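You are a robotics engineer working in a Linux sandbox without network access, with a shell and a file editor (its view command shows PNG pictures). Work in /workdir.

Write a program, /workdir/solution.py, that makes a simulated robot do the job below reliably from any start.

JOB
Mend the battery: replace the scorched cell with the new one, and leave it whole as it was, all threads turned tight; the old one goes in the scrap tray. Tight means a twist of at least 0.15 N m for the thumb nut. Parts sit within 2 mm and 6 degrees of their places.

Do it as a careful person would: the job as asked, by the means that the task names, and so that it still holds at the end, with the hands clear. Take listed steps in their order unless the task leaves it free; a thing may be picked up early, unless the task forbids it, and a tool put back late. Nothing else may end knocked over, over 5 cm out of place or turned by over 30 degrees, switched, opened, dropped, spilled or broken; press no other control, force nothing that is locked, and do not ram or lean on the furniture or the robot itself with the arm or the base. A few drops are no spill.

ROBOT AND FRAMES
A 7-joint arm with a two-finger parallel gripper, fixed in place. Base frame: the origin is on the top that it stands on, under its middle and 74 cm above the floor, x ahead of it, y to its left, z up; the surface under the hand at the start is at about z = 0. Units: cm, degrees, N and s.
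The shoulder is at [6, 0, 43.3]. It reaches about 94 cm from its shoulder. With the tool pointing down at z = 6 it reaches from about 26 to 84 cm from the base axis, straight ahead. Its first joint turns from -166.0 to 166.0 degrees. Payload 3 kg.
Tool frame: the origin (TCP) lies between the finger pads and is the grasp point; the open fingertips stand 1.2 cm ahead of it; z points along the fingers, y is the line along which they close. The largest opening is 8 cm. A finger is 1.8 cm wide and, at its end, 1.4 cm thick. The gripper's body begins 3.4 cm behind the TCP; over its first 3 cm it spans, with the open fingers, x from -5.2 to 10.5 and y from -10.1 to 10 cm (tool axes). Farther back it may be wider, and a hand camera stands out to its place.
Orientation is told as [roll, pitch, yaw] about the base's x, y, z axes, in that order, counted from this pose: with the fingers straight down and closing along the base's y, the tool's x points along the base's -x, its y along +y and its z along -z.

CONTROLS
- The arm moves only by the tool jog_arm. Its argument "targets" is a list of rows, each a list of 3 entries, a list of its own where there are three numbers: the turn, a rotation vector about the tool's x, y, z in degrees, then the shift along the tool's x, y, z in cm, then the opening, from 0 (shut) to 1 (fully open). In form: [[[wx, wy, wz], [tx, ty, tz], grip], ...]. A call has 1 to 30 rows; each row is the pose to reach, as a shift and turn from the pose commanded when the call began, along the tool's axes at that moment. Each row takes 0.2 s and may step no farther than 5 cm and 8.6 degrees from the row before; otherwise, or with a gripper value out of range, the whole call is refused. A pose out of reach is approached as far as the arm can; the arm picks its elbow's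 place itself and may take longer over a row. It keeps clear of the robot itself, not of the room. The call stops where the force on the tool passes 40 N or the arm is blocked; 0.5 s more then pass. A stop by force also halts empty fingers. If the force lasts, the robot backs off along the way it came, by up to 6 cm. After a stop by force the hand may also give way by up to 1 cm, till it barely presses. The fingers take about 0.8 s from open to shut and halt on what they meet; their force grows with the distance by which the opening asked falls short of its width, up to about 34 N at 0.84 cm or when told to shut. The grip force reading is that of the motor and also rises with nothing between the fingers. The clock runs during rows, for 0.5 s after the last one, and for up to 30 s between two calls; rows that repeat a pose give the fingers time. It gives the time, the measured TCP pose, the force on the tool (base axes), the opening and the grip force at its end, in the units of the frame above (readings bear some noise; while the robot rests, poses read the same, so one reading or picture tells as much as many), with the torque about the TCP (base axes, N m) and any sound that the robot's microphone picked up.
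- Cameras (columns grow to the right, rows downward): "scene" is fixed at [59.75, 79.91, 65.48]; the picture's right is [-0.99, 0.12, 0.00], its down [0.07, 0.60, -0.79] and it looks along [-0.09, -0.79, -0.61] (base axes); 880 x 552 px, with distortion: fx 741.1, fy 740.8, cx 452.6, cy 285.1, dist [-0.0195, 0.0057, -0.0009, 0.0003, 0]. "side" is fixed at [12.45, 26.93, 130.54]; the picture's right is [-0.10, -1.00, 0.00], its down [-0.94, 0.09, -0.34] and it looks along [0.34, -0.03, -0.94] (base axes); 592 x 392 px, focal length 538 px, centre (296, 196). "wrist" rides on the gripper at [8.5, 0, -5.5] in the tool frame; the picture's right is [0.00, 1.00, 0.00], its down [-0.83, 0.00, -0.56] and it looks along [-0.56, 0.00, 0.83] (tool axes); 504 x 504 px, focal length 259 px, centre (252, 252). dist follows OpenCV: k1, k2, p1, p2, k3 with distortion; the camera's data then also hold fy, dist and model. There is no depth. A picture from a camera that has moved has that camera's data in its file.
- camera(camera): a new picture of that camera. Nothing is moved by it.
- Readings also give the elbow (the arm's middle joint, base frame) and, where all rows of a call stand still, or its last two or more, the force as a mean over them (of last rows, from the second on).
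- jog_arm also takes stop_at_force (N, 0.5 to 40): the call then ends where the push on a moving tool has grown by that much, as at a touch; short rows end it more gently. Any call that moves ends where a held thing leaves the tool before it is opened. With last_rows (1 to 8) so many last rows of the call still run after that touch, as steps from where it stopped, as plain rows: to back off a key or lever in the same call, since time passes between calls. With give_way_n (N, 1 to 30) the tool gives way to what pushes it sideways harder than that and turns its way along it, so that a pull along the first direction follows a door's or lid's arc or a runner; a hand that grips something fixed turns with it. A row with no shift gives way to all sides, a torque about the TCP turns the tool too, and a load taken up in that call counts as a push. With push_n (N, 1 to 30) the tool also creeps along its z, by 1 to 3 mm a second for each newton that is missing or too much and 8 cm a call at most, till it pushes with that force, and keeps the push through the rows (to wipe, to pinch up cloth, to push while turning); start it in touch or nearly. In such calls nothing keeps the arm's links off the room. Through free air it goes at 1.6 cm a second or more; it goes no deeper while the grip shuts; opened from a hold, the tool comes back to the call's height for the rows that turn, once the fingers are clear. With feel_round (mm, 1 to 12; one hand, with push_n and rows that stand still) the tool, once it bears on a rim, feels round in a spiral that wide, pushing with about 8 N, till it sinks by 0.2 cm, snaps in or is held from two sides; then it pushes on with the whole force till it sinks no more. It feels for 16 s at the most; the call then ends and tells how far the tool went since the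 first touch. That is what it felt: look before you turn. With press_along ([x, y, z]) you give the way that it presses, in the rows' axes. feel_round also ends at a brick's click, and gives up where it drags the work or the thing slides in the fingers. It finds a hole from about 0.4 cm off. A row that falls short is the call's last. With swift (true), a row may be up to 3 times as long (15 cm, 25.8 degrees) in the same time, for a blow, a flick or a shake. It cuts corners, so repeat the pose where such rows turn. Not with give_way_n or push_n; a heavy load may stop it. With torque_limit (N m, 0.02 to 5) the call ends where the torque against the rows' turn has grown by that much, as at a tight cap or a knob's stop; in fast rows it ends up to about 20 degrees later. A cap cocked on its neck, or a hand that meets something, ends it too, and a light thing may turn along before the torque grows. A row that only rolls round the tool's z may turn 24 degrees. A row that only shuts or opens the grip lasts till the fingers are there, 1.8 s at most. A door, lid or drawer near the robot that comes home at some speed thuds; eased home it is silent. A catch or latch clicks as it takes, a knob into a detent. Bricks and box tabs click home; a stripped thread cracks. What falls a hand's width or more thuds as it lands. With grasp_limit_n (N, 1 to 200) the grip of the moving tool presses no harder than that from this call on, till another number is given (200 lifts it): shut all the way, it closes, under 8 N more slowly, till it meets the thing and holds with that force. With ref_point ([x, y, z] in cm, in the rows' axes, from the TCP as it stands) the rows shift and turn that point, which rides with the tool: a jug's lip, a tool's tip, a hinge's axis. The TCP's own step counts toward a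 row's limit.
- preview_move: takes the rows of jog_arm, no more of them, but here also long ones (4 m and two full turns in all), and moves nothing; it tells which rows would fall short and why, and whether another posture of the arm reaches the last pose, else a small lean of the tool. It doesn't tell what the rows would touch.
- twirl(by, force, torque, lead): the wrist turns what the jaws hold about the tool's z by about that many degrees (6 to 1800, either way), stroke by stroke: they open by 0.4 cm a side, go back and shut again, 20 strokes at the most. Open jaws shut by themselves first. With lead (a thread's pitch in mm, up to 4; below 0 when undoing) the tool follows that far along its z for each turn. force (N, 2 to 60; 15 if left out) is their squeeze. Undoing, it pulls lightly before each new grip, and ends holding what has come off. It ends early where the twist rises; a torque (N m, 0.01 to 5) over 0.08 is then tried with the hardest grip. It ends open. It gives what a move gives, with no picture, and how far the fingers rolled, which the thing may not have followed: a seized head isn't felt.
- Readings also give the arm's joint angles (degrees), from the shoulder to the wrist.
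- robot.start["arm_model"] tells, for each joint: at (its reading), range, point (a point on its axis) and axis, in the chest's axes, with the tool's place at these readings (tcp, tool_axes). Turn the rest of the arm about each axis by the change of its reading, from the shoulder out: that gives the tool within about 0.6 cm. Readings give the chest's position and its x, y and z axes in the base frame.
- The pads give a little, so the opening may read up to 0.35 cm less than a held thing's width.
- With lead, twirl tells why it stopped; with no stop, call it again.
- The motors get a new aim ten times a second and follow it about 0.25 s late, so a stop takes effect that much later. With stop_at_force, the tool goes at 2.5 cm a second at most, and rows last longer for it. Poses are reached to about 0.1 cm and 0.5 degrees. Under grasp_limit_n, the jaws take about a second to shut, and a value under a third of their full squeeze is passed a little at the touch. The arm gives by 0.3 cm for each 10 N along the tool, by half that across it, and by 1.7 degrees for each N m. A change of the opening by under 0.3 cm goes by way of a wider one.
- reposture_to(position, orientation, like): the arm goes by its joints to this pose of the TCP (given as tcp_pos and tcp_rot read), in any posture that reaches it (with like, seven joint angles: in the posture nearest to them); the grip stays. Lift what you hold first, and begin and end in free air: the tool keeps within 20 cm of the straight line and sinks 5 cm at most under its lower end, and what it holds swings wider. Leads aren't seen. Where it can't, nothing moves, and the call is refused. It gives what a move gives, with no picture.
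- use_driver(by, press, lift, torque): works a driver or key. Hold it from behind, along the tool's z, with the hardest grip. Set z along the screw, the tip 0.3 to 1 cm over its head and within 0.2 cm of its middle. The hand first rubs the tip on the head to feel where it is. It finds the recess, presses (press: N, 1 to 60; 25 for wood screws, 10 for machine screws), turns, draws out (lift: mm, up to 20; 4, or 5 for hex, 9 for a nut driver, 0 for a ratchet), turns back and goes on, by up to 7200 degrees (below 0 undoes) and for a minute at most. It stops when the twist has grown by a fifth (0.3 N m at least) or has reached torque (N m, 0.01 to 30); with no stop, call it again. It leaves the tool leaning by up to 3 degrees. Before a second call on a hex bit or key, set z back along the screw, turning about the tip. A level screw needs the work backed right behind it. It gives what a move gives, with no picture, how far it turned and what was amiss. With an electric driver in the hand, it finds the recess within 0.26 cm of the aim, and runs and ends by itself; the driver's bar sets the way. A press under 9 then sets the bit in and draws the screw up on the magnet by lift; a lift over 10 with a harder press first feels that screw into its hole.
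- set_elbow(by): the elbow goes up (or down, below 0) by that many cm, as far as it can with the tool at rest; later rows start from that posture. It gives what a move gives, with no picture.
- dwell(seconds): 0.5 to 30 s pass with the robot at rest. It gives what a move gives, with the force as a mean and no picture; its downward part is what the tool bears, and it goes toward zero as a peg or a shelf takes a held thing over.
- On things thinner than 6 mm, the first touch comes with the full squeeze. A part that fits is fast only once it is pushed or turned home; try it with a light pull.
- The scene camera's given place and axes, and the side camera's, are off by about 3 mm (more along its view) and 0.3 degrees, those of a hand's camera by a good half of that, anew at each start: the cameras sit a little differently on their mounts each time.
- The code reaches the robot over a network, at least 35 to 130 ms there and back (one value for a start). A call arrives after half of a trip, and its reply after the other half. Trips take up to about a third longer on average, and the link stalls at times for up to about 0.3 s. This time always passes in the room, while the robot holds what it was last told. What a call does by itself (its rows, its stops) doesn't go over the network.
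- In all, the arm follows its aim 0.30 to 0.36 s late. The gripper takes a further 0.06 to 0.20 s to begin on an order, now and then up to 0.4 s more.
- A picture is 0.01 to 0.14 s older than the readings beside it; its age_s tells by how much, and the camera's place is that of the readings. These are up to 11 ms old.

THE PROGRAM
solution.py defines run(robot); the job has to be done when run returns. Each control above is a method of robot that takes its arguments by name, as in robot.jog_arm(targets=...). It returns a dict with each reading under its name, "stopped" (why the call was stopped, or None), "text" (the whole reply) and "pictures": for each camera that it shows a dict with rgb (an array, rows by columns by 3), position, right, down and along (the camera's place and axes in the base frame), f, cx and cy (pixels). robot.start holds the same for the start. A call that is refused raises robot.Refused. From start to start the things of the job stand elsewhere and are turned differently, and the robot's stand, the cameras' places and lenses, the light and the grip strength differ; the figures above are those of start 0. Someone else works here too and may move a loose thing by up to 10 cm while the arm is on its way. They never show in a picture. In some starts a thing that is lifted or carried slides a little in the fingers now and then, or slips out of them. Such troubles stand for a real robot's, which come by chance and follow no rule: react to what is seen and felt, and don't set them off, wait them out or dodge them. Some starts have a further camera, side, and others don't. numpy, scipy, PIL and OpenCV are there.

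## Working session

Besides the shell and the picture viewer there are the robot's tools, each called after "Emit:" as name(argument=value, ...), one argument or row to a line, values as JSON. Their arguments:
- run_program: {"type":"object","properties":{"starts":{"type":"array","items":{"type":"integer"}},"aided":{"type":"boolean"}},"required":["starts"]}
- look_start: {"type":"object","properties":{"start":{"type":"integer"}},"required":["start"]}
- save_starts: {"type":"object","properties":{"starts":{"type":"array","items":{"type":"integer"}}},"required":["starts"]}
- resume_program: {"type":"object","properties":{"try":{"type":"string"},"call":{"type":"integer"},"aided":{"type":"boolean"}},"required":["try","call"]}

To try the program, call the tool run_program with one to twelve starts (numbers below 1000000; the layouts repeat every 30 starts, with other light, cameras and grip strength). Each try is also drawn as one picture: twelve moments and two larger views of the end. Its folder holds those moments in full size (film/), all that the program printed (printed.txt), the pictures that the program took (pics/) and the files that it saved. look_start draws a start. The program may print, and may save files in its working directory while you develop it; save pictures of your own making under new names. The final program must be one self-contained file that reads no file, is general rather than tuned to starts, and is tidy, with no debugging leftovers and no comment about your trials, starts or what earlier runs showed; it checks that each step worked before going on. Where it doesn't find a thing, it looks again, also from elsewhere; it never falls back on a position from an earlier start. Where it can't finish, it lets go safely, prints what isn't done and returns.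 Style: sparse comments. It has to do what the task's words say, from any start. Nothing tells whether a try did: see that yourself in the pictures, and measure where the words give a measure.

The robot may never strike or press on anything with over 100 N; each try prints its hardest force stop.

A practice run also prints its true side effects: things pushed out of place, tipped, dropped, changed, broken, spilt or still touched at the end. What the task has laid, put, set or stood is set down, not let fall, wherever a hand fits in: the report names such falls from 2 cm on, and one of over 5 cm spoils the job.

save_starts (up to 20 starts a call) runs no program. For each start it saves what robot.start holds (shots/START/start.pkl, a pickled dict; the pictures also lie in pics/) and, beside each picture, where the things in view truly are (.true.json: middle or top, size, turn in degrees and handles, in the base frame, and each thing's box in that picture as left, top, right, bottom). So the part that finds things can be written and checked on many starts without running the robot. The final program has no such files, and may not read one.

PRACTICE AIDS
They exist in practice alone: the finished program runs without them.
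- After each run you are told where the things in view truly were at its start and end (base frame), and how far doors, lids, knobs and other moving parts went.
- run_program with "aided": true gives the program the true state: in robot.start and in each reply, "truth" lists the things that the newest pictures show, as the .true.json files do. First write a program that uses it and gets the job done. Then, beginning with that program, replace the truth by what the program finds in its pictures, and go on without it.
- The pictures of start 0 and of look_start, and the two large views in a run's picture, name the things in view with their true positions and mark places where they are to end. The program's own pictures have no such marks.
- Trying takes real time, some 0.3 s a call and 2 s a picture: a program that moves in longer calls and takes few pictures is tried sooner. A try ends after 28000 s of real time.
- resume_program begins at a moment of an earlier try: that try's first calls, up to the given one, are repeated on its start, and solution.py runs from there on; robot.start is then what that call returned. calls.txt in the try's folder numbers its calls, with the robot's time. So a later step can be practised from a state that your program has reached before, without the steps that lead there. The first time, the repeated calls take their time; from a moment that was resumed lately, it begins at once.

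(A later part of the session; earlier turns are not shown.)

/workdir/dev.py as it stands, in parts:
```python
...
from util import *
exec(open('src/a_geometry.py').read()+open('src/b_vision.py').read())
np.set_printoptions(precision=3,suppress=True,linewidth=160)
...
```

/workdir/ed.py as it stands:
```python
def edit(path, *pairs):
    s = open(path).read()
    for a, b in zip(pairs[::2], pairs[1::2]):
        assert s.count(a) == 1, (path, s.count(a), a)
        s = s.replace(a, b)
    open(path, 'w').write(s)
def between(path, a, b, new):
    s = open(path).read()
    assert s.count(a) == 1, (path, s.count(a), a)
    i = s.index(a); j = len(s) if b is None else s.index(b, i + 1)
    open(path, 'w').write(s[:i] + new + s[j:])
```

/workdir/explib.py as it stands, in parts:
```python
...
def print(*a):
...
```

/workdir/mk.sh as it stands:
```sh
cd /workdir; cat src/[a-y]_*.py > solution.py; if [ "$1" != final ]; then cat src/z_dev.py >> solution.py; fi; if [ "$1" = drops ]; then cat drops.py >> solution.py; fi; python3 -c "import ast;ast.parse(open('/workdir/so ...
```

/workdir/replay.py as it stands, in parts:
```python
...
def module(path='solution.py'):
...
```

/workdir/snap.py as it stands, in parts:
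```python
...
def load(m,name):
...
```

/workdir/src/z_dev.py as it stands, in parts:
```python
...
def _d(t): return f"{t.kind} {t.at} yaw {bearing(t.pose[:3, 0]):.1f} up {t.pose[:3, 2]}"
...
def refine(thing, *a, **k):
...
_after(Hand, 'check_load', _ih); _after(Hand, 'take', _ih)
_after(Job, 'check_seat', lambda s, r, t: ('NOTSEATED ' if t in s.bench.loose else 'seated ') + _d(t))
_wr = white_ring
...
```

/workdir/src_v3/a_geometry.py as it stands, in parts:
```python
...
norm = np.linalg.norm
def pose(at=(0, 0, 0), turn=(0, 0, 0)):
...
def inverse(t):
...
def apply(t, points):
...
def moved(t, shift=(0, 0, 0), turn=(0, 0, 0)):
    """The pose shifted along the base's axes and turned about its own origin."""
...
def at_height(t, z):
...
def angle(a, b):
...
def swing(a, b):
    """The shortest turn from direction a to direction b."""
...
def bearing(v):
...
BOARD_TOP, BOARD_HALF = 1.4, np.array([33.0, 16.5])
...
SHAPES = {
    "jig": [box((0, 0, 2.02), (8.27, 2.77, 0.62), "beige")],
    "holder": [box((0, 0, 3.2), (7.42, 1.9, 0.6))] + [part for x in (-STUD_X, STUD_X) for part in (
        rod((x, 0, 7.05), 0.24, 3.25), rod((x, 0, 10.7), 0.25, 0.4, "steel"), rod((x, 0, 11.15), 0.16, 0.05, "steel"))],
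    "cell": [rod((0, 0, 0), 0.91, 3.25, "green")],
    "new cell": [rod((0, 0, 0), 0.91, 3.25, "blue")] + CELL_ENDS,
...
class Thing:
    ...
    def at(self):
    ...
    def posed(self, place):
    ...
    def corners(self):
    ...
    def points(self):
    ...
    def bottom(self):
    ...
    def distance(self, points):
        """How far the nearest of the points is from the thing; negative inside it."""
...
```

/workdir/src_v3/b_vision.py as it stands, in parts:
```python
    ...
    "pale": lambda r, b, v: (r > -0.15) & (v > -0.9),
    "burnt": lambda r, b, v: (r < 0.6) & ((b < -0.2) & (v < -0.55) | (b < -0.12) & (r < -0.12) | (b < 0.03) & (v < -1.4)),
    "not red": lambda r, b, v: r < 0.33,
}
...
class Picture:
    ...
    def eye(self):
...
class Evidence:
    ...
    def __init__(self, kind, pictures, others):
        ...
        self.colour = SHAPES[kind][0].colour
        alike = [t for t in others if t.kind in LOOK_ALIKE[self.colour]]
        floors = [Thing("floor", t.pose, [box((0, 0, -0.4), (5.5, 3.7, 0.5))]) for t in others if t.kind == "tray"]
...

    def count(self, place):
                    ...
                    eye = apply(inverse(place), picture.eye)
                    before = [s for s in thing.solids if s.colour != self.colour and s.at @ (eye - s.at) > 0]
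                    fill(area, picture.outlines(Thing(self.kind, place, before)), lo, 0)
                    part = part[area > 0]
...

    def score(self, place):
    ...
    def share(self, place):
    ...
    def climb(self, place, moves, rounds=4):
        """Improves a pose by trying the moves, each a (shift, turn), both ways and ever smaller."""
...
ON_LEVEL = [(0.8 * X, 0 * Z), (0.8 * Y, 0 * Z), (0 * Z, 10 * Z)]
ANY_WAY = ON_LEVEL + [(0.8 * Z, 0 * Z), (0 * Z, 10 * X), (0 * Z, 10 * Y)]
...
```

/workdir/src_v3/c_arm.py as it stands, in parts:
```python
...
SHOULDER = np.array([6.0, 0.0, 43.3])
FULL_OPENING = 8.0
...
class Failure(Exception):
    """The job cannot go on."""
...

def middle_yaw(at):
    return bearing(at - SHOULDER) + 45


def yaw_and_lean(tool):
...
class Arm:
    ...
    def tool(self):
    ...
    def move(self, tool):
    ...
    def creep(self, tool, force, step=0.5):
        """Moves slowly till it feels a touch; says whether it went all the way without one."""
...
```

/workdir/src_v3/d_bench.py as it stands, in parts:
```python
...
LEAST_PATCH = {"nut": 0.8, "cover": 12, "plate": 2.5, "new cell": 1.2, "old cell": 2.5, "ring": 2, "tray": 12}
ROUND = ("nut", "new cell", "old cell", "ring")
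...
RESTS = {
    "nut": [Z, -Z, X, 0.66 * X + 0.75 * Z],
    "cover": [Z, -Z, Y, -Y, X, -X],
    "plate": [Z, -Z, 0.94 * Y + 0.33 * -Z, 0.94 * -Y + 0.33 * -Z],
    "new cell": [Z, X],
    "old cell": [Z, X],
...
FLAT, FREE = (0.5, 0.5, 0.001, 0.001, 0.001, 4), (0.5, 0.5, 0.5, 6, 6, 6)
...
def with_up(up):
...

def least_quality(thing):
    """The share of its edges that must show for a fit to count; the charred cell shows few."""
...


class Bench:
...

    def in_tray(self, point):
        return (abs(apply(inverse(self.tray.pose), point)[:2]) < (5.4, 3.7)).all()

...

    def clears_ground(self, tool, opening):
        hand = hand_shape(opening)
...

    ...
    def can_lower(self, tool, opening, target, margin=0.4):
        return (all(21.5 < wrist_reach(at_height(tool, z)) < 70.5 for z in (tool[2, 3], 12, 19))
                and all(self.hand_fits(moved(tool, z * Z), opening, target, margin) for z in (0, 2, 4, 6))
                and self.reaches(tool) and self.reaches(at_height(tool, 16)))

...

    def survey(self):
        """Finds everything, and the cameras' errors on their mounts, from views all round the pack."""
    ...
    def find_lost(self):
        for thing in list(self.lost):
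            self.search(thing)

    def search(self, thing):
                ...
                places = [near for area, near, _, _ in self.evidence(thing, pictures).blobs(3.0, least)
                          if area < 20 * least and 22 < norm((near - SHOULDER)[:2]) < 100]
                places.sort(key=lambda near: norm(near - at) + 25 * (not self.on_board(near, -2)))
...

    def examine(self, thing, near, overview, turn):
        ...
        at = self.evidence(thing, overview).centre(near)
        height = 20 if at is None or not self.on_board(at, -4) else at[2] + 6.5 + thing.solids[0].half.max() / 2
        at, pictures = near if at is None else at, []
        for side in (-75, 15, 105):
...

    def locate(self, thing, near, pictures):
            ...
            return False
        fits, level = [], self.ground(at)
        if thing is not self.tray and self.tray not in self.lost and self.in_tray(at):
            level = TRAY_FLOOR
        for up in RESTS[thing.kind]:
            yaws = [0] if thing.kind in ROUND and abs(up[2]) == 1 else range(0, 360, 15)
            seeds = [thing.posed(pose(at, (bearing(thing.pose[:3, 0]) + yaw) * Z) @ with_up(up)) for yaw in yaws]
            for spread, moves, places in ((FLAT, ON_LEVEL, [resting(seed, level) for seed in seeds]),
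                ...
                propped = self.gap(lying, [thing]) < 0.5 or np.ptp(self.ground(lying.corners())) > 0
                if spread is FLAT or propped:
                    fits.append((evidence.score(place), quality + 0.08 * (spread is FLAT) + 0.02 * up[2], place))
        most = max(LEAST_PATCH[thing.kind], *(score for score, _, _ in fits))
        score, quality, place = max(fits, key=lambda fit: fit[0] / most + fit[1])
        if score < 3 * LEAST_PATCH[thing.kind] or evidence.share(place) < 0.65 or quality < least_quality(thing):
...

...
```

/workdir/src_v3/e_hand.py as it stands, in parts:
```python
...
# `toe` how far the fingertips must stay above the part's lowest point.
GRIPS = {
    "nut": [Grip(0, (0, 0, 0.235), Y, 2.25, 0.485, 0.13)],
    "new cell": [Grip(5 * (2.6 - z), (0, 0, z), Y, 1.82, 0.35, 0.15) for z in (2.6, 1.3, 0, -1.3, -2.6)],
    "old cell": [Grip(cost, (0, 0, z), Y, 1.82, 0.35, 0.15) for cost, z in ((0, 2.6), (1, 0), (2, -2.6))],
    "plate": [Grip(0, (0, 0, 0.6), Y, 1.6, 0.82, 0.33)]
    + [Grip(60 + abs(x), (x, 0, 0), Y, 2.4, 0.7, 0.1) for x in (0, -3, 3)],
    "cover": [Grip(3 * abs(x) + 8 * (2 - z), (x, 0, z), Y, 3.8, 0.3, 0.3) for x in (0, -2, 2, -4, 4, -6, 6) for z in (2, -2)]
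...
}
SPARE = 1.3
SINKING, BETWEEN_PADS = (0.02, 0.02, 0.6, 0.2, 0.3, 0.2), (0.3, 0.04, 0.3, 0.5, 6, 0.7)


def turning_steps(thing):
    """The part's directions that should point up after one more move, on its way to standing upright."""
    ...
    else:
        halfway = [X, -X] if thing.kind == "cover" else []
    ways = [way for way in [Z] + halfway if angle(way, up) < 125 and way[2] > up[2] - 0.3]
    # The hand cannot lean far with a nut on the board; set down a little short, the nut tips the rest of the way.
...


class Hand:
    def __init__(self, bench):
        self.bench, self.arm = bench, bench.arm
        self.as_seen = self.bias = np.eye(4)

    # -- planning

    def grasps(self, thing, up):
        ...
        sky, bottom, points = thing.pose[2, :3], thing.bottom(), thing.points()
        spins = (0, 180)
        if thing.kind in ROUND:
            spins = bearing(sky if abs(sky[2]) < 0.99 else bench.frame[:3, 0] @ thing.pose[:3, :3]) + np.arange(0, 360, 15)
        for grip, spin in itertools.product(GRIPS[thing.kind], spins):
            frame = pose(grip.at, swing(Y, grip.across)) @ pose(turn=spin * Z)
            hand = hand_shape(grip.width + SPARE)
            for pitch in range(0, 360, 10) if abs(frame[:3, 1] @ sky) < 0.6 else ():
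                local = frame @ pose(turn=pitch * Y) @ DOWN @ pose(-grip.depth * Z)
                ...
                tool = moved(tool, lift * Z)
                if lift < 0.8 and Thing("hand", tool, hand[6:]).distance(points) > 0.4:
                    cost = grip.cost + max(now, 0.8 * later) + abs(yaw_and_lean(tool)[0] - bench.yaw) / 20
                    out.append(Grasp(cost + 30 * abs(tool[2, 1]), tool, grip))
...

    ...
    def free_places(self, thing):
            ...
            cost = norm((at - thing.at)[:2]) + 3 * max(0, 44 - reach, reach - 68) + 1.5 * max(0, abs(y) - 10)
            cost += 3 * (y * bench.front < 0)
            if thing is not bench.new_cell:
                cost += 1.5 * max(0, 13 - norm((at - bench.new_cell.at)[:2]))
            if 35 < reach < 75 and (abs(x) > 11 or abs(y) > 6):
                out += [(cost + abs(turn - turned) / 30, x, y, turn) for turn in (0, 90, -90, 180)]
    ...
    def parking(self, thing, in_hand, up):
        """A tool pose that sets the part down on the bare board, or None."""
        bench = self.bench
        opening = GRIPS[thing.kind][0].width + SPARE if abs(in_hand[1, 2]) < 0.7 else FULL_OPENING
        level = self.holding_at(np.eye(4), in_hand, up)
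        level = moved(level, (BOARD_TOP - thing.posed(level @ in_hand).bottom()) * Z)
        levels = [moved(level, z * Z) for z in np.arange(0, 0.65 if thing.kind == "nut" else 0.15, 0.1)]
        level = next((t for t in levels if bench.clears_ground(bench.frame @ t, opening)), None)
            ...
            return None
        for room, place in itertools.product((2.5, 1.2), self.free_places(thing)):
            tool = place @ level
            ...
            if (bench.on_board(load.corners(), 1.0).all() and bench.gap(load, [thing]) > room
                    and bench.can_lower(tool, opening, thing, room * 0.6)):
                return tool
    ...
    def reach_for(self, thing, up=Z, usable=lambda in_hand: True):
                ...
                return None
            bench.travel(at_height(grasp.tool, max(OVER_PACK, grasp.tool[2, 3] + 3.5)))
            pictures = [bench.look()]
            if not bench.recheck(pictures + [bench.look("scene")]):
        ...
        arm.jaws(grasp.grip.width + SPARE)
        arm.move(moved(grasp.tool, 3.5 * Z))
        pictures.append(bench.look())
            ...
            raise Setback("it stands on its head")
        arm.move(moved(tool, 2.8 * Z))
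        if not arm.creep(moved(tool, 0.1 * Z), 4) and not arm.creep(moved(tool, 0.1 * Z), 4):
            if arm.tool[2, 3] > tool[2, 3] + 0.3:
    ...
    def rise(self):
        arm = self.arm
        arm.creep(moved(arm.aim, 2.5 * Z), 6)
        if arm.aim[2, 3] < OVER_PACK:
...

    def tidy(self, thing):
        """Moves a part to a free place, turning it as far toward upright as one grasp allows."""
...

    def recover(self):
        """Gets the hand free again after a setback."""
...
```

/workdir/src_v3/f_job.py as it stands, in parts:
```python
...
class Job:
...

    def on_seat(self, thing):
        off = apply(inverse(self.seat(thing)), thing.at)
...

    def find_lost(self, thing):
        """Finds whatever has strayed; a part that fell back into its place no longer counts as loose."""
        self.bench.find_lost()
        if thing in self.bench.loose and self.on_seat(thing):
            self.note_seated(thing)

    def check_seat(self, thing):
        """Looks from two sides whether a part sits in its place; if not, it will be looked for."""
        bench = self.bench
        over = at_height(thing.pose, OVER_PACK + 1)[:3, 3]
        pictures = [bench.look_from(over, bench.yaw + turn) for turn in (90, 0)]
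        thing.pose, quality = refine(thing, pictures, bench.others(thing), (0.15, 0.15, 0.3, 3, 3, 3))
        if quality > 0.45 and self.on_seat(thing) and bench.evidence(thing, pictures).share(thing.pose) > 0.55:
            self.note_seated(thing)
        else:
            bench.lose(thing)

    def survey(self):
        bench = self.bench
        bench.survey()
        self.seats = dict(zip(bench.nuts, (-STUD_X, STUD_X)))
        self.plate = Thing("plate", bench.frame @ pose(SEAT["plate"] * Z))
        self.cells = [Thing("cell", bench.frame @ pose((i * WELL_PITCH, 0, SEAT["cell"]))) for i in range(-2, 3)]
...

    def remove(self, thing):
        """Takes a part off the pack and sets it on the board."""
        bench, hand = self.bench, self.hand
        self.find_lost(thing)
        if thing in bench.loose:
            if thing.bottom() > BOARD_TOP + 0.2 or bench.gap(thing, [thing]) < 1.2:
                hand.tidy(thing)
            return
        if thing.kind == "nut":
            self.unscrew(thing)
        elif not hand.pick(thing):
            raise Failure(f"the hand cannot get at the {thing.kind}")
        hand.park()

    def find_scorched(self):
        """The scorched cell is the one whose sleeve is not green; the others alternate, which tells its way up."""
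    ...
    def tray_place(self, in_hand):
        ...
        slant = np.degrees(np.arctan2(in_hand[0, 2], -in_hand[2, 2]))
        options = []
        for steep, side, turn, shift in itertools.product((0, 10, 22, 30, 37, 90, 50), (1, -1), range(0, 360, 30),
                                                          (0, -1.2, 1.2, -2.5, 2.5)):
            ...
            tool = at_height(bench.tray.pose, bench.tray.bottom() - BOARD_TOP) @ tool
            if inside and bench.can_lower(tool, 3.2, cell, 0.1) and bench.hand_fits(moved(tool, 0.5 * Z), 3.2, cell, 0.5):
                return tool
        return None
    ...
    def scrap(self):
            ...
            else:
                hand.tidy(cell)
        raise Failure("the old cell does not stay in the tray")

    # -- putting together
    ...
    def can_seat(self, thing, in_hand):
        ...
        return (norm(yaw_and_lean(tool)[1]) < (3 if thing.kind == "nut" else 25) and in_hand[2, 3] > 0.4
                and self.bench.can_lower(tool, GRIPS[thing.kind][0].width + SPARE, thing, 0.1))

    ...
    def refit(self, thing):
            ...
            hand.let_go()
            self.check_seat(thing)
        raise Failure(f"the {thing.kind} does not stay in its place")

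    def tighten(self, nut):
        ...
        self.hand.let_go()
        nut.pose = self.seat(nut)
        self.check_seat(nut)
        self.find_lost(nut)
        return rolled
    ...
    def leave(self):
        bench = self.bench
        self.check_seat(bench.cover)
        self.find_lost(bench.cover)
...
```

```bash
cd /workdir && cat > t3.py <<'E'
from ed import *
edit('src/b_vision.py',
'''    "burnt": lambda r, b, v: (r < 0.6) & ((b < -0.2) & (v < -0.55) | (b < -0.12) & (r < -0.12) | (b < 0.03) & (v < -1.4)),
''','''    "burnt": lambda r, b, v: (r < 0.6) & ((r - b > 0) & (v < -0.6) | (b < -0.12) & (r < -0.1) | (b < 0.03) & (v < -1.4)),
''',
'''                    before = [s for s in thing.solids if s.colour != self.colour and s.at @ (eye - s.at) > 0]
''','''                    before = [s for s in self.caps if s.at @ (eye - s.at) > 0]
''',
'''        alike = [t''','''        self.caps = [s for s in SHAPES[kind] if s.colour != self.colour and (s.colour or s.round)]
        alike = [t''')
edit('src/c_arm.py',
'''def middle_yaw(at):''','''def backed(tool, by):
    """The tool pose drawn back upward, along the faces of its pads."""
    way = Z - tool[2, 1] * tool[:3, 1]
    return moved(tool, by * way / norm(way))


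def middle_yaw(at):''')
edit('src/d_bench.py',
'''    "nut": [Z, -Z, X, 0.66 * X + 0.75 * Z],''','''    "nut": [Z, -Z, X, -X, 0.66 * X + 0.75 * Z, 0.66 * -X + 0.75 * Z],''',
'''def least_quality(thing):''','''def headroom(thing):
    """A height at which the hand clears a fallen thing, however it lies."""
    return 7 + 2 * thing.solids[0].half.max()


def least_quality(thing):''',
'''self.hand_fits(moved(tool, z * Z), opening, target, margin) for z in (0, 2, 4, 6))''',
'''self.hand_fits(backed(tool, by), opening, target, margin) for by in (0, 2, 4, 6))''',
'''        for thing in list(self.lost):
''','''        for thing in sorted(self.lost, key=headroom, reverse=True):
''',
'''                          if area < 20 * least and 22 < norm((near - SHOULDER)[:2]) < 100]''',
'''                          if area < 20 * least and self.in_range(near)]''',
'''    def in_tray(self, point):''','''    def in_range(self, point):
        before_leaflet = self.front * apply(inverse(self.frame), point)[1] > -BOARD_HALF[1] - 2
        return before_leaflet and self.on_board(point, -25) and 22 < norm((point - SHOULDER)[:2]) < 100

    def in_tray(self, point):''',
'''        height = 20 if at is None or not self.on_board(at, -4) else at[2] + 6.5 + thing.solids[0].half.max() / 2
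''','''        height = max(headroom(thing), 20 if at is None or not self.on_board(at, -4) else at[2] + 7)
''',
'''else range(0, 360, 15)
''','''else range(-90, 90, 10)
''',
'''                if spread is FLAT or propped:
                    fits.append((evidence.score(place), quality + 0.08 * (spread is FLAT) + 0.02 * up[2], place))
        most = max(LEAST_PATCH[thing.kind], *(score for score, _, _ in fits))
''','''                sunk = thing.kind != "cover" and min(t.distance(lying.points()) for t in others if t is not self.cover) < -0.4
                if (spread is FLAT or propped) and not sunk:
                    fits.append((evidence.score(place), quality + 0.08 * (spread is FLAT) + 0.02 * up[2], place))
        most = max(LEAST_PATCH[thing.kind], *(score for score, _, _ in fits))
''',
'''        fits, level = [], self.ground(at)''','''        fits, level = [(0, 0, thing.pose)], self.ground(at)''')
edit('src/e_hand.py',
'''    "plate": [Grip(0, (0, 0, 0.6), Y, 1.6, 0.82, 0.33)]
''','''    "plate": [Grip(0, (0, 0, 0.6), Y, 1.6, 0.82, 0.33), Grip(30, (0, 0, 0.6), X, 2.8, 0.82, 0.33)]
    + [Grip(50, (0, y, 0.52), Z, 1.3, 0.8, 0.15) for y in (-0.4, 0.4)]
''',
'''        halfway = [X, -X] if thing.kind == "cover" else []
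''','''        halfway = [s * X if thing.kind == "cover" else 0.906 * s * Y + 0.423 * Z for s in (1, -1)]
''',
'''def turning_steps(thing):''','''def opening_for(thing, in_hand):
    """How wide the fingers open to let go of a part that is held like this."""
    grip = min(GRIPS[thing.kind], key=lambda g: norm(apply(in_hand, g.at)) - 9 * abs(in_hand[1, :3] @ g.across))
    return grip.width + SPARE


def turning_steps(thing):''',
'''            for pitch in range(0, 360, 10) if''','''            for pitch in range(0, 360, 5 if thing.kind == "nut" else 10) if''',
'''        opening = GRIPS[thing.kind][0].width + SPARE if abs(in_hand[1, 2]) < 0.7 else FULL_OPENING
        level = self''','''        level = self''',
'''        """A tool pose that sets the part down on the bare board, or None."""
        bench = self.bench
''','''        """A tool pose that sets the part down on the bare board, or None."""
        bench, opening = self.bench, opening_for(thing, in_hand)
''',
'''        self.as_seen = self.bias = np.eye(4)
''','''        self.as_seen = self.bias = np.eye(4)
        self.making_room_for = None
''',
'''            if thing is not bench.new_cell:
                cost += 1.5 * max(0, 13 - norm((at - bench.new_cell.at)[:2]))
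''','''            for other in {bench.new_cell, self.making_room_for} - {thing, None}:
                cost += 1.5 * max(0, 10 + other.solids[0].half.max() - norm((at - other.at)[:2]))
''',
'''            bench.travel(at_height(grasp.tool, max(OVER_PACK, grasp.tool[2, 3] + 3.5)))
''','''            above = backed(grasp.tool, 3.5)
            bench.travel(at_height(above, max(OVER_PACK, above[2, 3])))
''',
'''        arm.move(moved(grasp.tool, 3.5 * Z))''','''        arm.move(above)''',
'''        arm.move(moved(tool, 2.8 * Z))
        if not arm.creep(moved(tool, 0.1 * Z), 4) and not arm.creep(moved(tool, 0.1 * Z), 4):''',
'''        arm.move(backed(tool, 2.8))
        if not any(arm.creep(backed(tool, 0.1), 4) for _ in range(2)):''',
'''        arm.creep(moved(arm.aim, 2.5 * Z), 6)''','''        arm.creep(backed(arm.aim, 2.5), 6)''')
between('src/e_hand.py','    def tidy(self, thing):','    def recover(self):','''    def shift(self, thing):
        """Moves a part to a free place, turning it as far toward upright as one grasp allows; says whether it could."""
        for up in turning_steps(thing):
            if self.pick(thing, up, lambda in_hand: self.parking(thing, in_hand, up) is not None):
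                self.park(up)
                return True
        return False

    def tidy(self, thing):
        """Shifts a part or, if the hand has no room there, a loose part beside it; says whether it could."""
        def room(part):
            return part.distance(thing.points()) - 1.2 * np.ptp(part.corners()[:, 2])

        beside = [part for part in self.bench.loose if part is not thing and part.kind in GRIPS and room(part) < 2.5]
        self.making_room_for = thing
        return any(self.shift(part) for part in [thing] + sorted(beside, key=room))

''')
edit('src/f_job.py',
'''self.bench.can_lower(tool, GRIPS[thing.kind][0].width + SPARE, thing, 0.1))''','''self.bench.can_lower(tool, opening_for(thing, in_hand), thing, 0.1))''',
'''            else:
                hand.tidy(cell)
''','''            elif not hand.tidy(cell):
                raise Failure("the hand cannot get at the old cell")
''',
'''                hand.tidy(thing)
                continue
''','''                if not hand.tidy(thing):
                    raise Failure(f"the hand cannot get at the {thing.kind}")
                continue
''',
'''            self.check_seat(thing)
        raise''','''            self.check_seat(thing, thing.pose)
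        raise''',
'''        nut.pose = self.seat(nut)
        self.check_seat(nut)
''','''        self.check_seat(nut, self.seat(nut))
''',
'''        self.check_seat(bench.cover)''','''        self.check_seat(bench.cover, bench.cover.pose)''')
between('src/f_job.py','    def find_lost(self, thing):','    def survey(self):','''    def find_lost(self, thing):
        """Finds whatever has strayed; a part that fell back into its place no longer counts as loose."""
        bench, seat = self.bench, self.seat(thing)
        if thing in bench.lost and norm((thing.at - seat[:3, 3])[:2]) < 8:
            self.check_seat(thing, seat, max(map(headroom, bench.lost)))
        bench.find_lost()
        if thing in bench.loose and self.on_seat(thing, thing.pose):
            self.note_seated(thing, thing.pose)

    def check_seat(self, thing, expected, height=0):
        """Looks from two sides whether a part sits in its place; if not, it will be looked for."""
        bench = self.bench
        over = at_height(expected, max(height, OVER_PACK + 1))[:3, 3]
        pictures = [bench.look_from(over, bench.yaw + turn) for turn in (90, 0)]
        place, quality = refine(thing.posed(expected), pictures, bench.others(thing), (0.15, 0.15, 0.3, 3, 3, 3))
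        shown = quality > least_quality(thing) and bench.evidence(thing, pictures).share(place) > 0.55
        if shown and self.on_seat(thing, place):
            self.note_seated(thing, place)
        else:
            bench.lose(thing)

''')
between('src/f_job.py','    def on_seat(self, thing):','    def find_lost(self, thing):','''    def on_seat(self, thing, place):
        off = inverse(self.seat(thing)) @ place
        return norm(off[:2, 3]) < 0.35 and abs(off[2, 3]) < (0.75 if thing.kind == "nut" else 0.3) and angle(off[:3, 2], Z) < 7

    def note_seated(self, thing, place):
        self.bench.release(thing)
        thing.pose = at_height(self.seat(thing), place[2, 3]) if thing.kind == "nut" else self.seat(thing)

''')
between('src/f_job.py','    def remove(self, thing):','    def find_scorched(self):','''    def remove(self, thing):
        """Takes a part off the pack and stands it on the board, upright and free."""
        bench, hand = self.bench, self.hand
        for _ in range(6):
            self.find_lost(thing)
            if thing.kind == "nut" and thing not in bench.loose:
                self.unscrew(thing)
                hand.park()
            elif bench.stands_free(thing) or not hand.tidy(thing):
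                break
        if thing not in bench.loose:
            raise Failure(f"the hand cannot get at the {thing.kind}")

''')
edit('src/d_bench.py','''    def clears_ground(self, tool, opening):''','''    def stands_free(self, thing):
        return tilt(thing) < 7 and thing.bottom() < BOARD_TOP + 0.2 and self.gap(thing, [thing]) > 0.9

    def clears_ground(self, tool, opening):''')
edit('src/z_dev.py',"lambda s, r, t: ('NOTSEATED ","lambda s, r, t, *a: ('NOTSEATED ")
E
python3 t3.py && bash mk.sh && cat > t2.py <<'E'
from snap import *
import time
m=module()
def plan(J,t,verbose=True):
    h=J.hand
    for up in m.turning_steps(t):
        g=h.choose_grasp(t,up,lambda ih: h.parking(t,ih,up) is not None)
        if g:
            ih=m.inverse(g.tool)@t.pose; pk=h.parking(t,ih,up)
            if verbose: print('   plan up',up,'turn %.0f'%m.angle(up,t.pose[2,:3]),g.grip,'lean',m.yaw_and_lean(g.tool),'cam up %.2f'%g.tool[2,0],'park',pk[:3,3],m.yaw_and_lean(pk),'drop %.2f'%(t.posed(pk@ih).bottom()-1.4))
            return up,g,pk
    if verbose: print('   no plan')
if __name__=='__main__':
  for n,what,ks,near in (('s21','old',(255,260,264,250),(62,12,3)),('s23','cover',(148,150,154,144),(54,26,8)),('s24','plate',(164,166,170,160),(55,30,2)),('s25','plate',(170,172,176,166),(50,17,2)),('s26a','cover',(130,132,136,126),(60,26,4)),('s26b','cover',None,(58,28,8)),('s26c','plate',(234,236,238,230),(66,25,3)),('s28','nut',None,(63,24,2))):
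    J,P=load(m,n); b=J.bench; t={'old':J.old_cell,'cover':b.cover,'plate':J.plate,'nut':b.nuts[1]}[what]
    t0=time.time(); r=b.locate(t,np.array(near,float),[P(k) for k in ks or P.keys[-3:]]); print(n,r,m._d(t),'%.1f s'%(time.time()-t0))
    b.lost=[]; t0=time.time(); plan(J,t); print('   %.1f s'%(time.time()-t0))
E
python3 t2.py
```

```text
s21 True old cell [63.09 10.88  2.31] yaw -53.1 up [-0.6  0.8  0. ] 1.0 s
   plan up [1. 0. 0.] turn 0 Grip(cost=0, at=(0, 0, 2.6), across=array([0., 1., 0.]), width=1.82, depth=0.35, toe=0.15) lean (np.float64(-53.07686969152462), array([ 0.,  0., -0.])) cam up 0.00 park [57.22  6.46  2.75] (np.float64(-44.91101074665684), array([-0., -0.,  0.])) drop 0.00
   0.6 s
s23 True cover [53.8  26.66  8.54] yaw 25.5 up [0.19 0.65 0.73] 3.7 s
   plan up [0. 0. 1.] turn 43 Grip(cost=0, at=(0, 0, 2), across=array([0., 1., 0.]), width=3.8, depth=0.3, toe=0.3) lean (np.float64(41.420592051226066), array([-22.73, -12.98,   0.  ])) cam up 0.09 park [57.68 38.67  6.91] (np.float64(225.0749653203339), array([-21.24,  21.19,   0.  ])) drop -0.00
   0.5 s
s24 True plate [55.68 30.13  2.17] yaw -3.3 up [0.03 0.52 0.85] 3.5 s
   no plan
   0.3 s
s25 True plate [49.28 16.47  2.54] yaw 57.7 up [ 0.8  -0.5  -0.33] 3.4 s
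   plan up [0.   0.91 0.42] turn 44 Grip(cost=30, at=(0, 0, 0.6), across=array([1., 0., 0.]), width=2.8, depth=0.82, toe=0.33) lean (np.float64(147.7307488529413), array([ 4.99,  7.9 , -0.  ])) cam up -0.16 park [43.53 10.26  3.43] (np.float64(134.84750088422925), array([-24.83, -24.7 ,   0.  ])) drop 0.00
   0.9 s
s26a True cover [60.38 26.27  4.84] yaw 58.9 up [-0.84  0.47 -0.26] 3.6 s
   plan up [-1.  0.  0.] turn 84 Grip(cost=0, at=(-6.9, -1.3, 0), across=array([0., 0., 1.]), width=6.5, depth=0.3, toe=0.3) lean (np.float64(63.78000948636145), array([ 14.11, -24.47,   0.  ])) cam up -0.39 park [57.56 28.67 15.87] (np.float64(135.1000211844741), array([-42.35, -42.5 ,   0.  ])) drop -0.00
   0.2 s
s26b True cover [58.5  28.41  8.82] yaw -144.1 up [-0.13  0.99 -0.  ] 2.7 s
   plan up [0. 0. 1.] turn 90 Grip(cost=12, at=(-4, 0, 2), across=array([0., 1., 0.]), width=3.8, depth=0.3, toe=0.3) lean (np.float64(97.75327989201162), array([-49.54,  -6.75,   0.  ])) cam up 0.77 park [57.37 34.78  6.88] (np.float64(225.10002118447403), array([-28.33,  28.23,   0.  ])) drop -0.00
   0.8 s
s26c False plate [64.99 24.02  1.53] yaw 30.7 up [-0. -0.  1.] 3.4 s
   no plan
   1.1 s
s28 True nut [62.98 24.54  2.11] yaw 152.6 up [ 0.  0. -1.] 2.8 s
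   plan up [ 0.  0. -1.] turn 0 Grip(cost=0, at=(0, 0, 0.235), across=array([0., 1., 0.]), width=2.25, depth=0.485, toe=0.13) lean (np.float64(14.976834344262613), array([-6.46, 24.15,  0.  ])) cam up 0.42 park [62.8  27.71  3.01] (np.float64(134.97683432674933), array([-17.68, -17.67,   0.  ])) drop 0.00
   30.8 s
```

```bash
cd /workdir && cat > t4.py <<'E'
from t2 import *
J,P=load(m,'s28'); b=J.bench; h=J.hand; t=b.nuts[1]; print(m._d(t))
for name,po in (('inv',t.pose),('side',m.resting(t.posed(m.pose(t.at)@m.with_up(m.X))))):
  t.pose=po; ups=m.turning_steps(t); print(name,len(ups))
  for up in ups[:3]:
    gs=h.grasps(t,up); print('up',up,len(gs))
    for g in gs:
        ih=m.inverse(g.tool)@t.pose
        if not b.clears_ground(g.tool,3.55): continue
        level=h.holding_at(np.eye(4),ih,up); level=m.moved(level,(1.4-t.posed(level@ih).bottom())*m.Z)
        z=next((z for z in np.arange(0,5,.1) if b.clears_ground(b.frame@m.moved(level,z*m.Z),3.55)),None)
        if z is not None and z<1.5: print('   pick lean %.0f (cam %.2f, y %.2f) tcp z %.2f place lean %.0f y %.2f drop %.1f'%(m.norm(m.yaw_and_lean(g.tool)[1]),g.tool[2,0],g.tool[2,1],g.tool[2,3],m.norm(m.yaw_and_lean(level)[1]),level[2,1],z),ih[:3,3],'yaw %.0f'%m.yaw_and_lean(g.tool)[0],b.reaches(g.tool),b.can_lower(g.tool,3.55,t,0.3))
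E
python3 t4.py | head -70
```

```text
nut [62.98 24.53  2.11] yaw -24.9 up [-0.  0. -1.]
inv 25
up [-0.42 -0.91  0.  ] 62
up [-0.42 -0.9  -0.14] 100
   pick lean 25 (cam -0.42, y -0.00) tcp z 3.01 place lean 57 y -0.00 drop 1.4 [0.19 0.   0.9 ] yaw -90 False False
up [-0.41 -0.87 -0.28] 172
   pick lean 40 (cam 0.64, y 0.00) tcp z 3.04 place lean 36 y 0.25 drop 1.4 [-0.36 -0.    0.91] yaw 75 True True
   pick lean 40 (cam 0.64, y 0.00) tcp z 3.04 place lean 34 y 0.00 drop 1.2 [-0.36 -0.    0.91] yaw 90 True True
   pick lean 40 (cam 0.64, y -0.00) tcp z 3.04 place lean 36 y -0.25 drop 1.4 [-0.36  0.    0.91] yaw 105 True True
   pick lean 25 (cam -0.42, y -0.00) tcp z 3.01 place lean 49 y -0.00 drop 0.3 [0.19 0.   0.9 ] yaw -90 False False
   pick lean 25 (cam -0.42, y 0.00) tcp z 3.01 place lean 50 y 0.25 drop 0.9 [ 0.19 -0.    0.9 ] yaw -75 False False
   pick lean 25 (cam -0.42, y -0.00) tcp z 3.01 place lean 50 y -0.25 drop 0.9 [0.19 0.   0.9 ] yaw -105 False False
   pick lean 20 (cam -0.34, y 0.00) tcp z 2.97 place lean 55 y 0.25 drop 1.3 [ 0.14 -0.    0.87] yaw -75 False False
   pick lean 20 (cam -0.34, y -0.00) tcp z 2.97 place lean 54 y -0.00 drop 0.9 [0.14 0.   0.87] yaw -90 False False
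   pick lean 20 (cam -0.34, y -0.00) tcp z 2.97 place lean 55 y -0.25 drop 1.3 [0.14 0.   0.87] yaw -105 False False
side 13
up [0. 0. 1.] 18
up [0.14 0.   0.99] 25
up [0.28 0.   0.96] 36
   pick lean 25 (cam -0.42, y 0.00) tcp z 3.01 place lean 49 y 0.00 drop 0.7 [-0.2  0.   0.6] yaw 0 False False
   pick lean 20 (cam -0.34, y 0.00) tcp z 3.00 place lean 54 y 0.00 drop 1.3 [-0.22  0.    0.57] yaw 0 False False
   pick lean 45 (cam 0.71, y -0.00) tcp z 3.03 place lean 29 y -0.00 drop 0.5 [0.07 0.   0.75] yaw 180 False False
   pick lean 25 (cam -0.33, y -0.26) tcp z 3.74 place lean 55 y -0.07 drop 1.2 [0.03 0.2  1.25] yaw 3 True False
   pick lean 25 (cam -0.33, y 0.26) tcp z 3.74 place lean 55 y 0.07 drop 1.2 [ 0.03 -0.2   1.25] yaw -3 False False
```

```bash
cd /workdir && cat > t3.py <<'E'
from ed import *
between('src/d_bench.py','        for up in RESTS[thing.kind]:','        most = max(','''        for up, (spread, moves) in itertools.product(RESTS[thing.kind], ((FLAT, ON_LEVEL), (FREE, ANY_WAY))):
            yaws = [0] if thing.kind in ROUND and abs(up[2]) == 1 else range(-90, 90, 10)
            seeds = [pose(at, yaw * Z) @ with_up(up) for yaw in yaws]
            seed = max((resting(thing.posed(s), level) if spread is FLAT else s for s in seeds), key=evidence.score)
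            heading = (seed @ inverse(with_up(up)))[:3, :3]
            _, place = evidence.climb(seed, [(heading @ shift, heading @ turn) for shift, turn in moves])
            place, quality = refine(thing.posed(place), pictures, others, spread)
            lying = thing.posed(place)
            propped = self.gap(lying, [thing]) < 0.5 or np.ptp(self.ground(lying.corners())) > 0
            sunk = min(t.distance(lying.points()) for t in others if t is not self.cover) < -0.4
            if (spread is FLAT or propped) and (thing is self.cover or not sunk):
                fits.append((evidence.score(place), quality + 0.08 * (spread is FLAT) + 0.02 * up[2], place))
''')
between('src/e_hand.py','def turning_steps(thing):','class Hand:','''def turning_steps(thing):
    """The part's directions that could point up after one more move, on its way to standing upright."""
    up = thing.pose[2, :3]
    if thing.kind in ROUND:
        aside = up * (1, 1, 0) if abs(up[2]) < 0.98 else thing.pose[1, :3] * (1, 1, 0)
        halfway = [apply(pose(turn=turn * Z), aside / norm(aside)) for turn in range(0, 360, 30) if up[2] < -0.3]
    else:
        halfway = [X, -X] if thing.kind == "cover" and up[2] < 0.3 else []
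    steps = [(Z, short) for short in SHORT_OF_UPRIGHT.get(thing.kind, (0,))]
    steps += [(way, 16 * (thing.kind == "nut")) for way in halfway]
    return [apply(pose(turn=swing(way, up) * short / max(angle(way, up), 1)), way)
            for way, short in steps if 1.3 * short <= angle(way, up) < 125] + [up]


''')
edit('src/e_hand.py',
'''SPARE = 1.3
''','''SPARE = 1.3
# Near the board the hand cannot lean far; set down so far short of upright, a part tips the rest of the way.
SHORT_OF_UPRIGHT = {"nut": (0, 25, 52), "plate": (0, 20, 50, 65)}
''',
'''                if lift < 0.8 and Thing("hand", tool, hand[6:]).distance(points) > 0.4:
''','''                fingers, body = (Thing("hand", tool, part) for part in (hand[:6], hand[6:]))
                if lift < 0.8 and fingers.distance(points) > 0.05 and body.distance(points) > 0.4:
''',
'''0.65 if thing.kind == "nut"''','''1.35 if thing.kind == "nut" and up[2] < 0''',
'''itertools.product((2.5, 1.2), self.free_places(thing))''','''itertools.product((2.5, 1.2) if up[2] > 0.8 else (8, 5, 2.5, 1.2), self.free_places(thing))''',
'''room * 0.6)''','''min(0.6 * room, 1.5))''')
E
python3 t3.py && bash mk.sh && python3 t2.py | sed -e 's/np.float64//g' -e 's/array//g' -e 's/, width.*toe=[0-9.]*//'
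```

```text
s21 True old cell [63.09 10.88  2.31] yaw -53.1 up [-0.6  0.8  0. ] 1.0 s
   plan up [1. 0. 0.] turn 0 Grip(cost=0, at=(0, 0, 2.6), across=([0., 1., 0.])) lean ((-53.080816964625285), ([ 0.,  0., -0.])) cam up 0.00 park [38.47 11.03  2.75] ((-44.91101074665687), ([ 0.,  0., -0.])) drop -0.00
   5.5 s
s23 False cover [53.8  26.66  8.54] yaw 25.5 up [0.19 0.65 0.73] 3.8 s
   plan up [0. 0. 1.] turn 43 Grip(cost=0, at=(0, 0, 2), across=([0., 1., 0.])) lean ((41.435145077892315), ([-22.75, -12.96,   0.  ])) cam up 0.09 park [57.68 38.67  6.91] ((225.07496532033394), ([-21.24,  21.19,   0.  ])) drop -0.00
   0.6 s
s24 True plate [55.68 30.13  2.18] yaw -3.3 up [0.03 0.52 0.85] 3.6 s
   no plan
   0.2 s
s25 True plate [50.29 18.09  2.54] yaw 57.8 up [ 0.8  -0.5  -0.33] 3.5 s
   no plan
   0.5 s
s26a True cover [60.38 26.27  4.84] yaw 58.9 up [-0.84  0.47 -0.26] 3.7 s
   plan up [-1.  0.  0.] turn 84 Grip(cost=0, at=(-6.9, -1.3, 0), across=([0., 0., 1.])) lean ((63.779242287493844), ([ 14.1 , -24.47,   0.  ])) cam up -0.39 park [56.13 35.74 15.87] ((135.10002118447403), ([-42.35, -42.5 ,   0.  ])) drop 0.00
   0.4 s
s26b True cover [58.5  28.41  8.82] yaw -143.9 up [-0.13  0.99 -0.  ] 2.5 s
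   plan up [0. 0. 1.] turn 90 Grip(cost=12, at=(-4, 0, 2), across=([0., 1., 0.])) lean ((97.75743605640253), ([-49.54,  -6.75,   0.  ])) cam up 0.77 park [57.37 34.78  6.88] ((225.10002118447403), ([-28.33,  28.23,   0.  ])) drop 0.00
   0.7 s
s26c True plate [66.71 25.08  8.46] yaw 45.0 up [-0.  0.  1.] 3.4 s
   plan up [0. 0. 1.] turn 0 Grip(cost=63, at=(3, 0, 0), across=([0., 1., 0.])) lean ((45.0161984596609), ([-7.25,  6.99,  0.  ])) cam up 0.17 park [47.1  18.09  2.84] ((45.10002118447409), ([-7.08,  7.06,  0.  ])) drop 0.00
   1.7 s
s28 True nut [62.98 24.53  2.11] yaw -167.5 up [ 0.  0. -1.] 2.4 s
   plan up [-0.21  0.94 -0.28] turn 74 Grip(cost=0, at=(0, 0, 0.235), across=([0., 1., 0.])) lean ((89.9768343121367), ([-40.  ,   0.02,   0.  ])) cam up 0.64 park [59.27 32.38  4.44] ((224.97683432674927), ([-24.05,  24.03,   0.  ])) drop 1.20
   0.7 s
```

```bash
cd /workdir && python3 - <<'E'
from ed import *
edit('src/e_hand.py','''    "plate": [Grip(0, (0, 0, 0.6), Y, 1.6, 0.82, 0.33), Grip(30, (0, 0, 0.6), X, 2.8, 0.82, 0.33)]
    + [Grip(50, (0, y, 0.52), Z, 1.3, 0.8, 0.15) for y in (-0.4, 0.4)]
''','''    "plate": [Grip(0, (0, 0, 0.6), Y, 1.6, 0.82, 0.33), Grip(30, (0, 0, 0.6), X, 2.8, 0.82, 0.33),
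              Grip(40, (0, 0, 1.2), X, 2.8, 0.55, 0.33)]
''')
E
bash mk.sh; cat > t5.py <<'E'
from t2 import *
J,P=load(m,'s25'); b=J.bench; t=J.plate; b.locate(t,np.array((50.,17,2)),[P(k) for k in (170,172,176,166)]); b.lost=[]; plan(J,t)
def mp(n,get,up,yaw,us,vs):
    J,P=load(m,n); b=J.bench; t=get(J); b.lost=[]
    b.things=[x for x in b.things if x is t or x not in b.loose]; print(n,t.kind,up,yaw,b.frame[:3,3])
    for v in vs:
        row=''
        for u in us:
            t.pose=m.resting(t.posed(b.frame@m.pose((u,v*b.front,0),yaw*m.Z)@m.with_up(up)))
            if min(x.distance(t.points()) for x in b.others(t))<0: row+='  #'; continue
            g=J.hand.choose_grasp(t,up,lambda ih:True)
            row+='  X' if g is None else '%3d'%m.norm(m.yaw_and_lean(g.tool)[1])
        print('%5.1f'%v,row,flush=True)
vs=(-15,-11,-7,-5,-4,0,4,5,7)
if sys.argv[1]=='a':
  mp('s28',lambda J:J.bench.nuts[1],m.Z,0,(-12,-10,-7,-3,0,3,7,10,12),vs)
else:
  mp('s25',lambda J:J.plate,m.Z,0,(-16,-10,-7,-3,0,3,7,10,16),vs)
  mp('s25',lambda J:J.plate,m.Z,90,(-14,-12,-10,0,10,12,14),(-10,-5,0,5,10))
  mp('s21',lambda J:J.old_cell,m.X,0,(-12,-7,-3,0,3,7,12),vs)
  mp('s21',lambda J:J.old_cell,m.X,90,(-12,-10,-3,0,3,10,12),vs)
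E
(python3 t5.py a > /tmp/a.txt & python3 t5.py b > /tmp/b.txt; wait); cat /tmp/a.txt; tail -n +2 /tmp/b.txt
```

```text
   no plan
s28 nut [0. 0. 1.] 0 [56.22 14.49  0.  ]
-15.0   5  5  5  5  5  5  5  5  5
-11.0   0  0  0  9  9  9  0  0  0
 -7.0   0  0 15 34 34 34 15  0  0
 -5.0   0  4 34 34 34 34 34  4  0
 -4.0   0 39 39  X  X  X 39 39  0
  0.0  20  X  #  #  #  #  # 39 24
  4.0   0  9 40 44 44 44 39 40  0
  5.0   0  4 39 39 39 39 39  4  0
  7.0   0  0 15 15 15 15 15  0  0
s25 plate [0. 0. 1.] 0 [56.22 14.52  0.  ]
-15.0  10 10 10 10 10 10 10 10 10
-11.0   0  0  9  9  9  9  9  0  #
 -7.0   0  0  0 10 10 10  0  0  #
 -5.0   0  0 20  0  0  0 20  0  0
 -4.0   0  0  0  0  0  0  0  0  #
  0.0   0  #  #  #  #  #  #  #  #
  4.0   0  0  0  0  0  0  0  0  0
  5.0   0  0  0  0  0  0 19  0  0
  7.0   0  0  0 10 10 10  0  0  0
s25 plate [0. 0. 1.] 90 [56.22 14.52  0.  ]
-10.0   0  0  0  9  0  0  0
 -5.0   0  0  0  #  0  0  0
  0.0   0 10  X  # 19 29 29
  5.0   0  0  0  #  0  0  0
 10.0   0  0  0  0  0  0  0
s21 old cell [1. 0. 0.] 0 [59.75 18.06  0.  ]
-15.0   X  X  X  X  X  X  X
-11.0   X  X  X  X  X  X  X
 -7.0   0 10  X  X  X  9  0
 -5.0   0  0  X  X  X  0  0
 -4.0   0  0  X  X  X  0  0
  0.0   0  #  #  #  #  #  X
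  4.0   0  0  X  X  X  0  0
  5.0   0  0  X  X  X  0  0
  7.0   0 10  X  X  X  9  0
s21 old cell [1. 0. 0.] 90 [59.75 18.06  0.  ]
-15.0   0  0 10 10 10  0  0
-11.0   0  0  0  0  0  0  0
 -7.0   0  0  0  0  0  0  0
 -5.0   0  0  #  #  #  0  0
 -4.0   0  0  #  #  #  0  0
  0.0  29  X  #  #  #  X 29
  4.0   0  0  #  #  #  0  0
  5.0   0  0  #  #  #  0  0
  7.0   0  0  0  0  0  0  0
```

```bash
cd /workdir && python3 - <<'E'
from ed import *
edit('src/e_hand.py','''    "new cell": [Grip(5 * (2.6 - z), (0, 0, z), Y, 1.82, 0.35, 0.15) for z in (2.6, 1.3, 0, -1.3, -2.6)],
    "old cell": [Grip(cost, (0, 0, z), Y, 1.82, 0.35, 0.15) for cost, z in ((0, 2.6), (1, 0), (2, -2.6))],
''','''    "new cell": [Grip(5 * (2.6 - z), (0, 0, z), Y, 1.82, 0.35, 0.15) for z in (2.6, 1.3, 0, -1.3, -2.6)] + [BY_ENDS],
    "old cell": [Grip(cost, (0, 0, z), Y, 1.82, 0.35, 0.15) for cost, z in enumerate((2.6, 0, -2.6))] + [BY_ENDS],
''','''GRIPS = {
''','''BY_ENDS = Grip(60, (0, 0, 0), Z, 6.5, 0.35, 0.15)
GRIPS = {
''',
'''        spins = (0, 180)
        if thing.kind in ROUND:
            spins = bearing(sky if abs(sky[2]) < 0.99 else bench.frame[:3, 0] @ thing.pose[:3, :3]) + np.arange(0, 360, 15)
        for grip, spin in itertools.product(GRIPS[thing.kind], spins):
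''','''        all_round = bearing(sky if abs(sky[2]) < 0.99 else bench.frame[:3, 0] @ thing.pose[:3, :3]) + np.arange(0, 360, 15)
        for grip, spin in [(g, spin) for g in GRIPS[thing.kind] for spin in (all_round if on_rim(thing, g) else (0, 180))]:
''',
'''        if thing.kind in ROUND:
            squared''','''        if on_rim(thing, grip):
            squared''',
'''def opening_for(''','''def on_rim(thing, grip):
    return thing.kind in ROUND and not grip.across[2]


def opening_for(''',
'''            cost += 3 * (y * bench.front < 0)
''','''            cost += 3 * (y * bench.front < 0)
''')
edit('src/f_job.py','''            if inside and bench.can_lower(tool, 3.2, cell, 0.1) and bench.hand_fits(moved(tool, 0.5 * Z), 3.2, cell, 0.5):
''','''            if (inside and bench.can_lower(tool, opening, cell, 0.1)
                    and bench.hand_fits(moved(tool, 0.5 * Z), opening, cell, 0.5)):
''','''        options = []
''','''        options, opening = [], opening_for(cell, in_hand) + 0.1
''')
E
bash mk.sh; cat > t5.py <<'E'
from t2 import *
J,P=load(m,'s25'); b=J.bench; t=J.plate; b.locate(t,np.array((50.,17,2)),[P(k) for k in (170,172,176,166)]); b.lost=[b.cover]; plan(J,t); b.lost=[]; J.hand.making_room_for=t; plan(J,b.cover)
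J,P=load(m,'s24'); b=J.bench; t=J.plate; b.lost=[b.new_cell]; plan(J,t); b.lost=[b.cover]; plan(J,t);  b.lost=[b.cover,b.new_cell]; plan(J,t); b.lost=[]; J.hand.making_room_for=t; plan(J,b.cover); plan(J,b.new_cell)
J,P=load(m,'s28'); b=J.bench; t=b.nuts[1]
for yaw in range(0,360,60):
    t.pose=m.resting(t.posed(m.pose((59,32,0),yaw*m.Z)@m.with_up(m.X))); t0=time.time(); plan(J,t); print(time.time()-t0)
E
python3 t5.py | sed -e 's/np.float64//g' -e 's/array//g' -e 's/, width.*toe=[0-9.]*//' -e 's/\(\.[0-9][0-9]\)[0-9]*/\1/g'
```

```text
   no plan
   plan up [0. 0. 1.] turn 0 Grip(cost=0, at=(0, 0, 2), across=([0., 1., 0.])) lean ((44.77), ([ 0., -0.,  0.])) cam up -0.00 park [59.1  34.31  6.95] ((44.84), ([ 0., -0.,  0.])) drop 0.00
   plan up [-0.   -0.34  0.94] turn 11 Grip(cost=40, at=(0, 0, 1.2), across=([1., 0., 0.])) lean ((86.72), ([ 8.54, -0.43,  0.  ])) cam up -0.15 park [70.81 36.93  3.55] ((45.05), ([ 14.18, -14.1 ,   0.  ])) drop -0.00
   no plan
   plan up [0. 0. 1.] turn 31 Grip(cost=40, at=(0, 0, 1.2), across=([1., 0., 0.])) lean ((86.74), ([-41.38,   2.41,   0.  ])) cam up 0.66 park [61.05 20.92  3.27] ((135.05), ([-7.06, -7.08,  0.  ])) drop 0.00
   plan up [0. 0. 1.] turn 0 Grip(cost=0, at=(0, 0, 2), across=([0., 1., 0.])) lean ((45.31), ([ 0., -0.,  0.])) cam up -0.00 park [56.15 45.6   6.95] ((45.05), ([ 0., -0.,  0.])) drop 0.00
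   plan up [0. 0. 1.] turn 0 Grip(cost=0.0, at=(0, 0, 2.6), across=([0., 1., 0.])) lean ((30.05), ([ 0., -0.,  0.])) cam up -0.00 park [61.1  37.82  7.6 ] ((135.05), ([ 0.,  0., -0.])) drop 0.00
   plan up [0.42 0.   0.91] turn 65 Grip(cost=0, at=(0, 0, 0.23), across=([0., 1., 0.])) lean ((0.0), ([  0., -25.,   0.])) cam up -0.42 park [58.54 31.98  2.99] ((134.97), ([-28.3 , -28.27,   0.  ])) drop 0.10
0.39
   plan up [0.79 0.   0.62] turn 38 Grip(cost=0, at=(0, 0, 0.23), across=([0., 1., 0.])) lean ((60.0), ([12.99, -7.5 ,  0.  ])) cam up -0.26 park [58.7  31.81  3.04] ((134.97), ([-16.27, -16.26,   0.  ])) drop -0.00
1.58
   plan up [0.79 0.   0.62] turn 38 Grip(cost=0, at=(0, 0, 0.23), across=([0., 1., 0.])) lean ((120.0), ([12.99,  7.5 , -0.  ])) cam up -0.26 park [58.7  31.81  3.04] ((134.97), ([-16.27, -16.26,   0.  ])) drop 0.00
1.29
   plan up [0.42 0.   0.91] turn 65 Grip(cost=0, at=(0, 0, 0.23), across=([0., 1., 0.])) lean ((180.0), ([ 0., 25., -0.])) cam up -0.42 park [58.54 31.98  2.99] ((134.97), ([-28.3 , -28.27,   0.  ])) drop 0.10
0.69
   plan up [0.42 0.   0.91] turn 65 Grip(cost=0, at=(0, 0, 0.23), across=([0., 1., 0.])) lean ((59.99), ([-34.64,  20.  ,   0.  ])) cam up 0.64 park [58.85 31.97  3.  ] ((224.97), ([-17.67,  17.68,   0.  ])) drop 0.00
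0.58
   plan up [0.42 0.   0.91] turn 65 Grip(cost=0, at=(0, 0, 0.23), across=([0., 1., 0.])) lean ((120.0), ([-34.64, -20.  ,   0.  ])) cam up 0.64 park [58.85 31.97  3.  ] ((224.97), ([-17.67,  17.68,   0.  ])) drop 0.00
0.84
```

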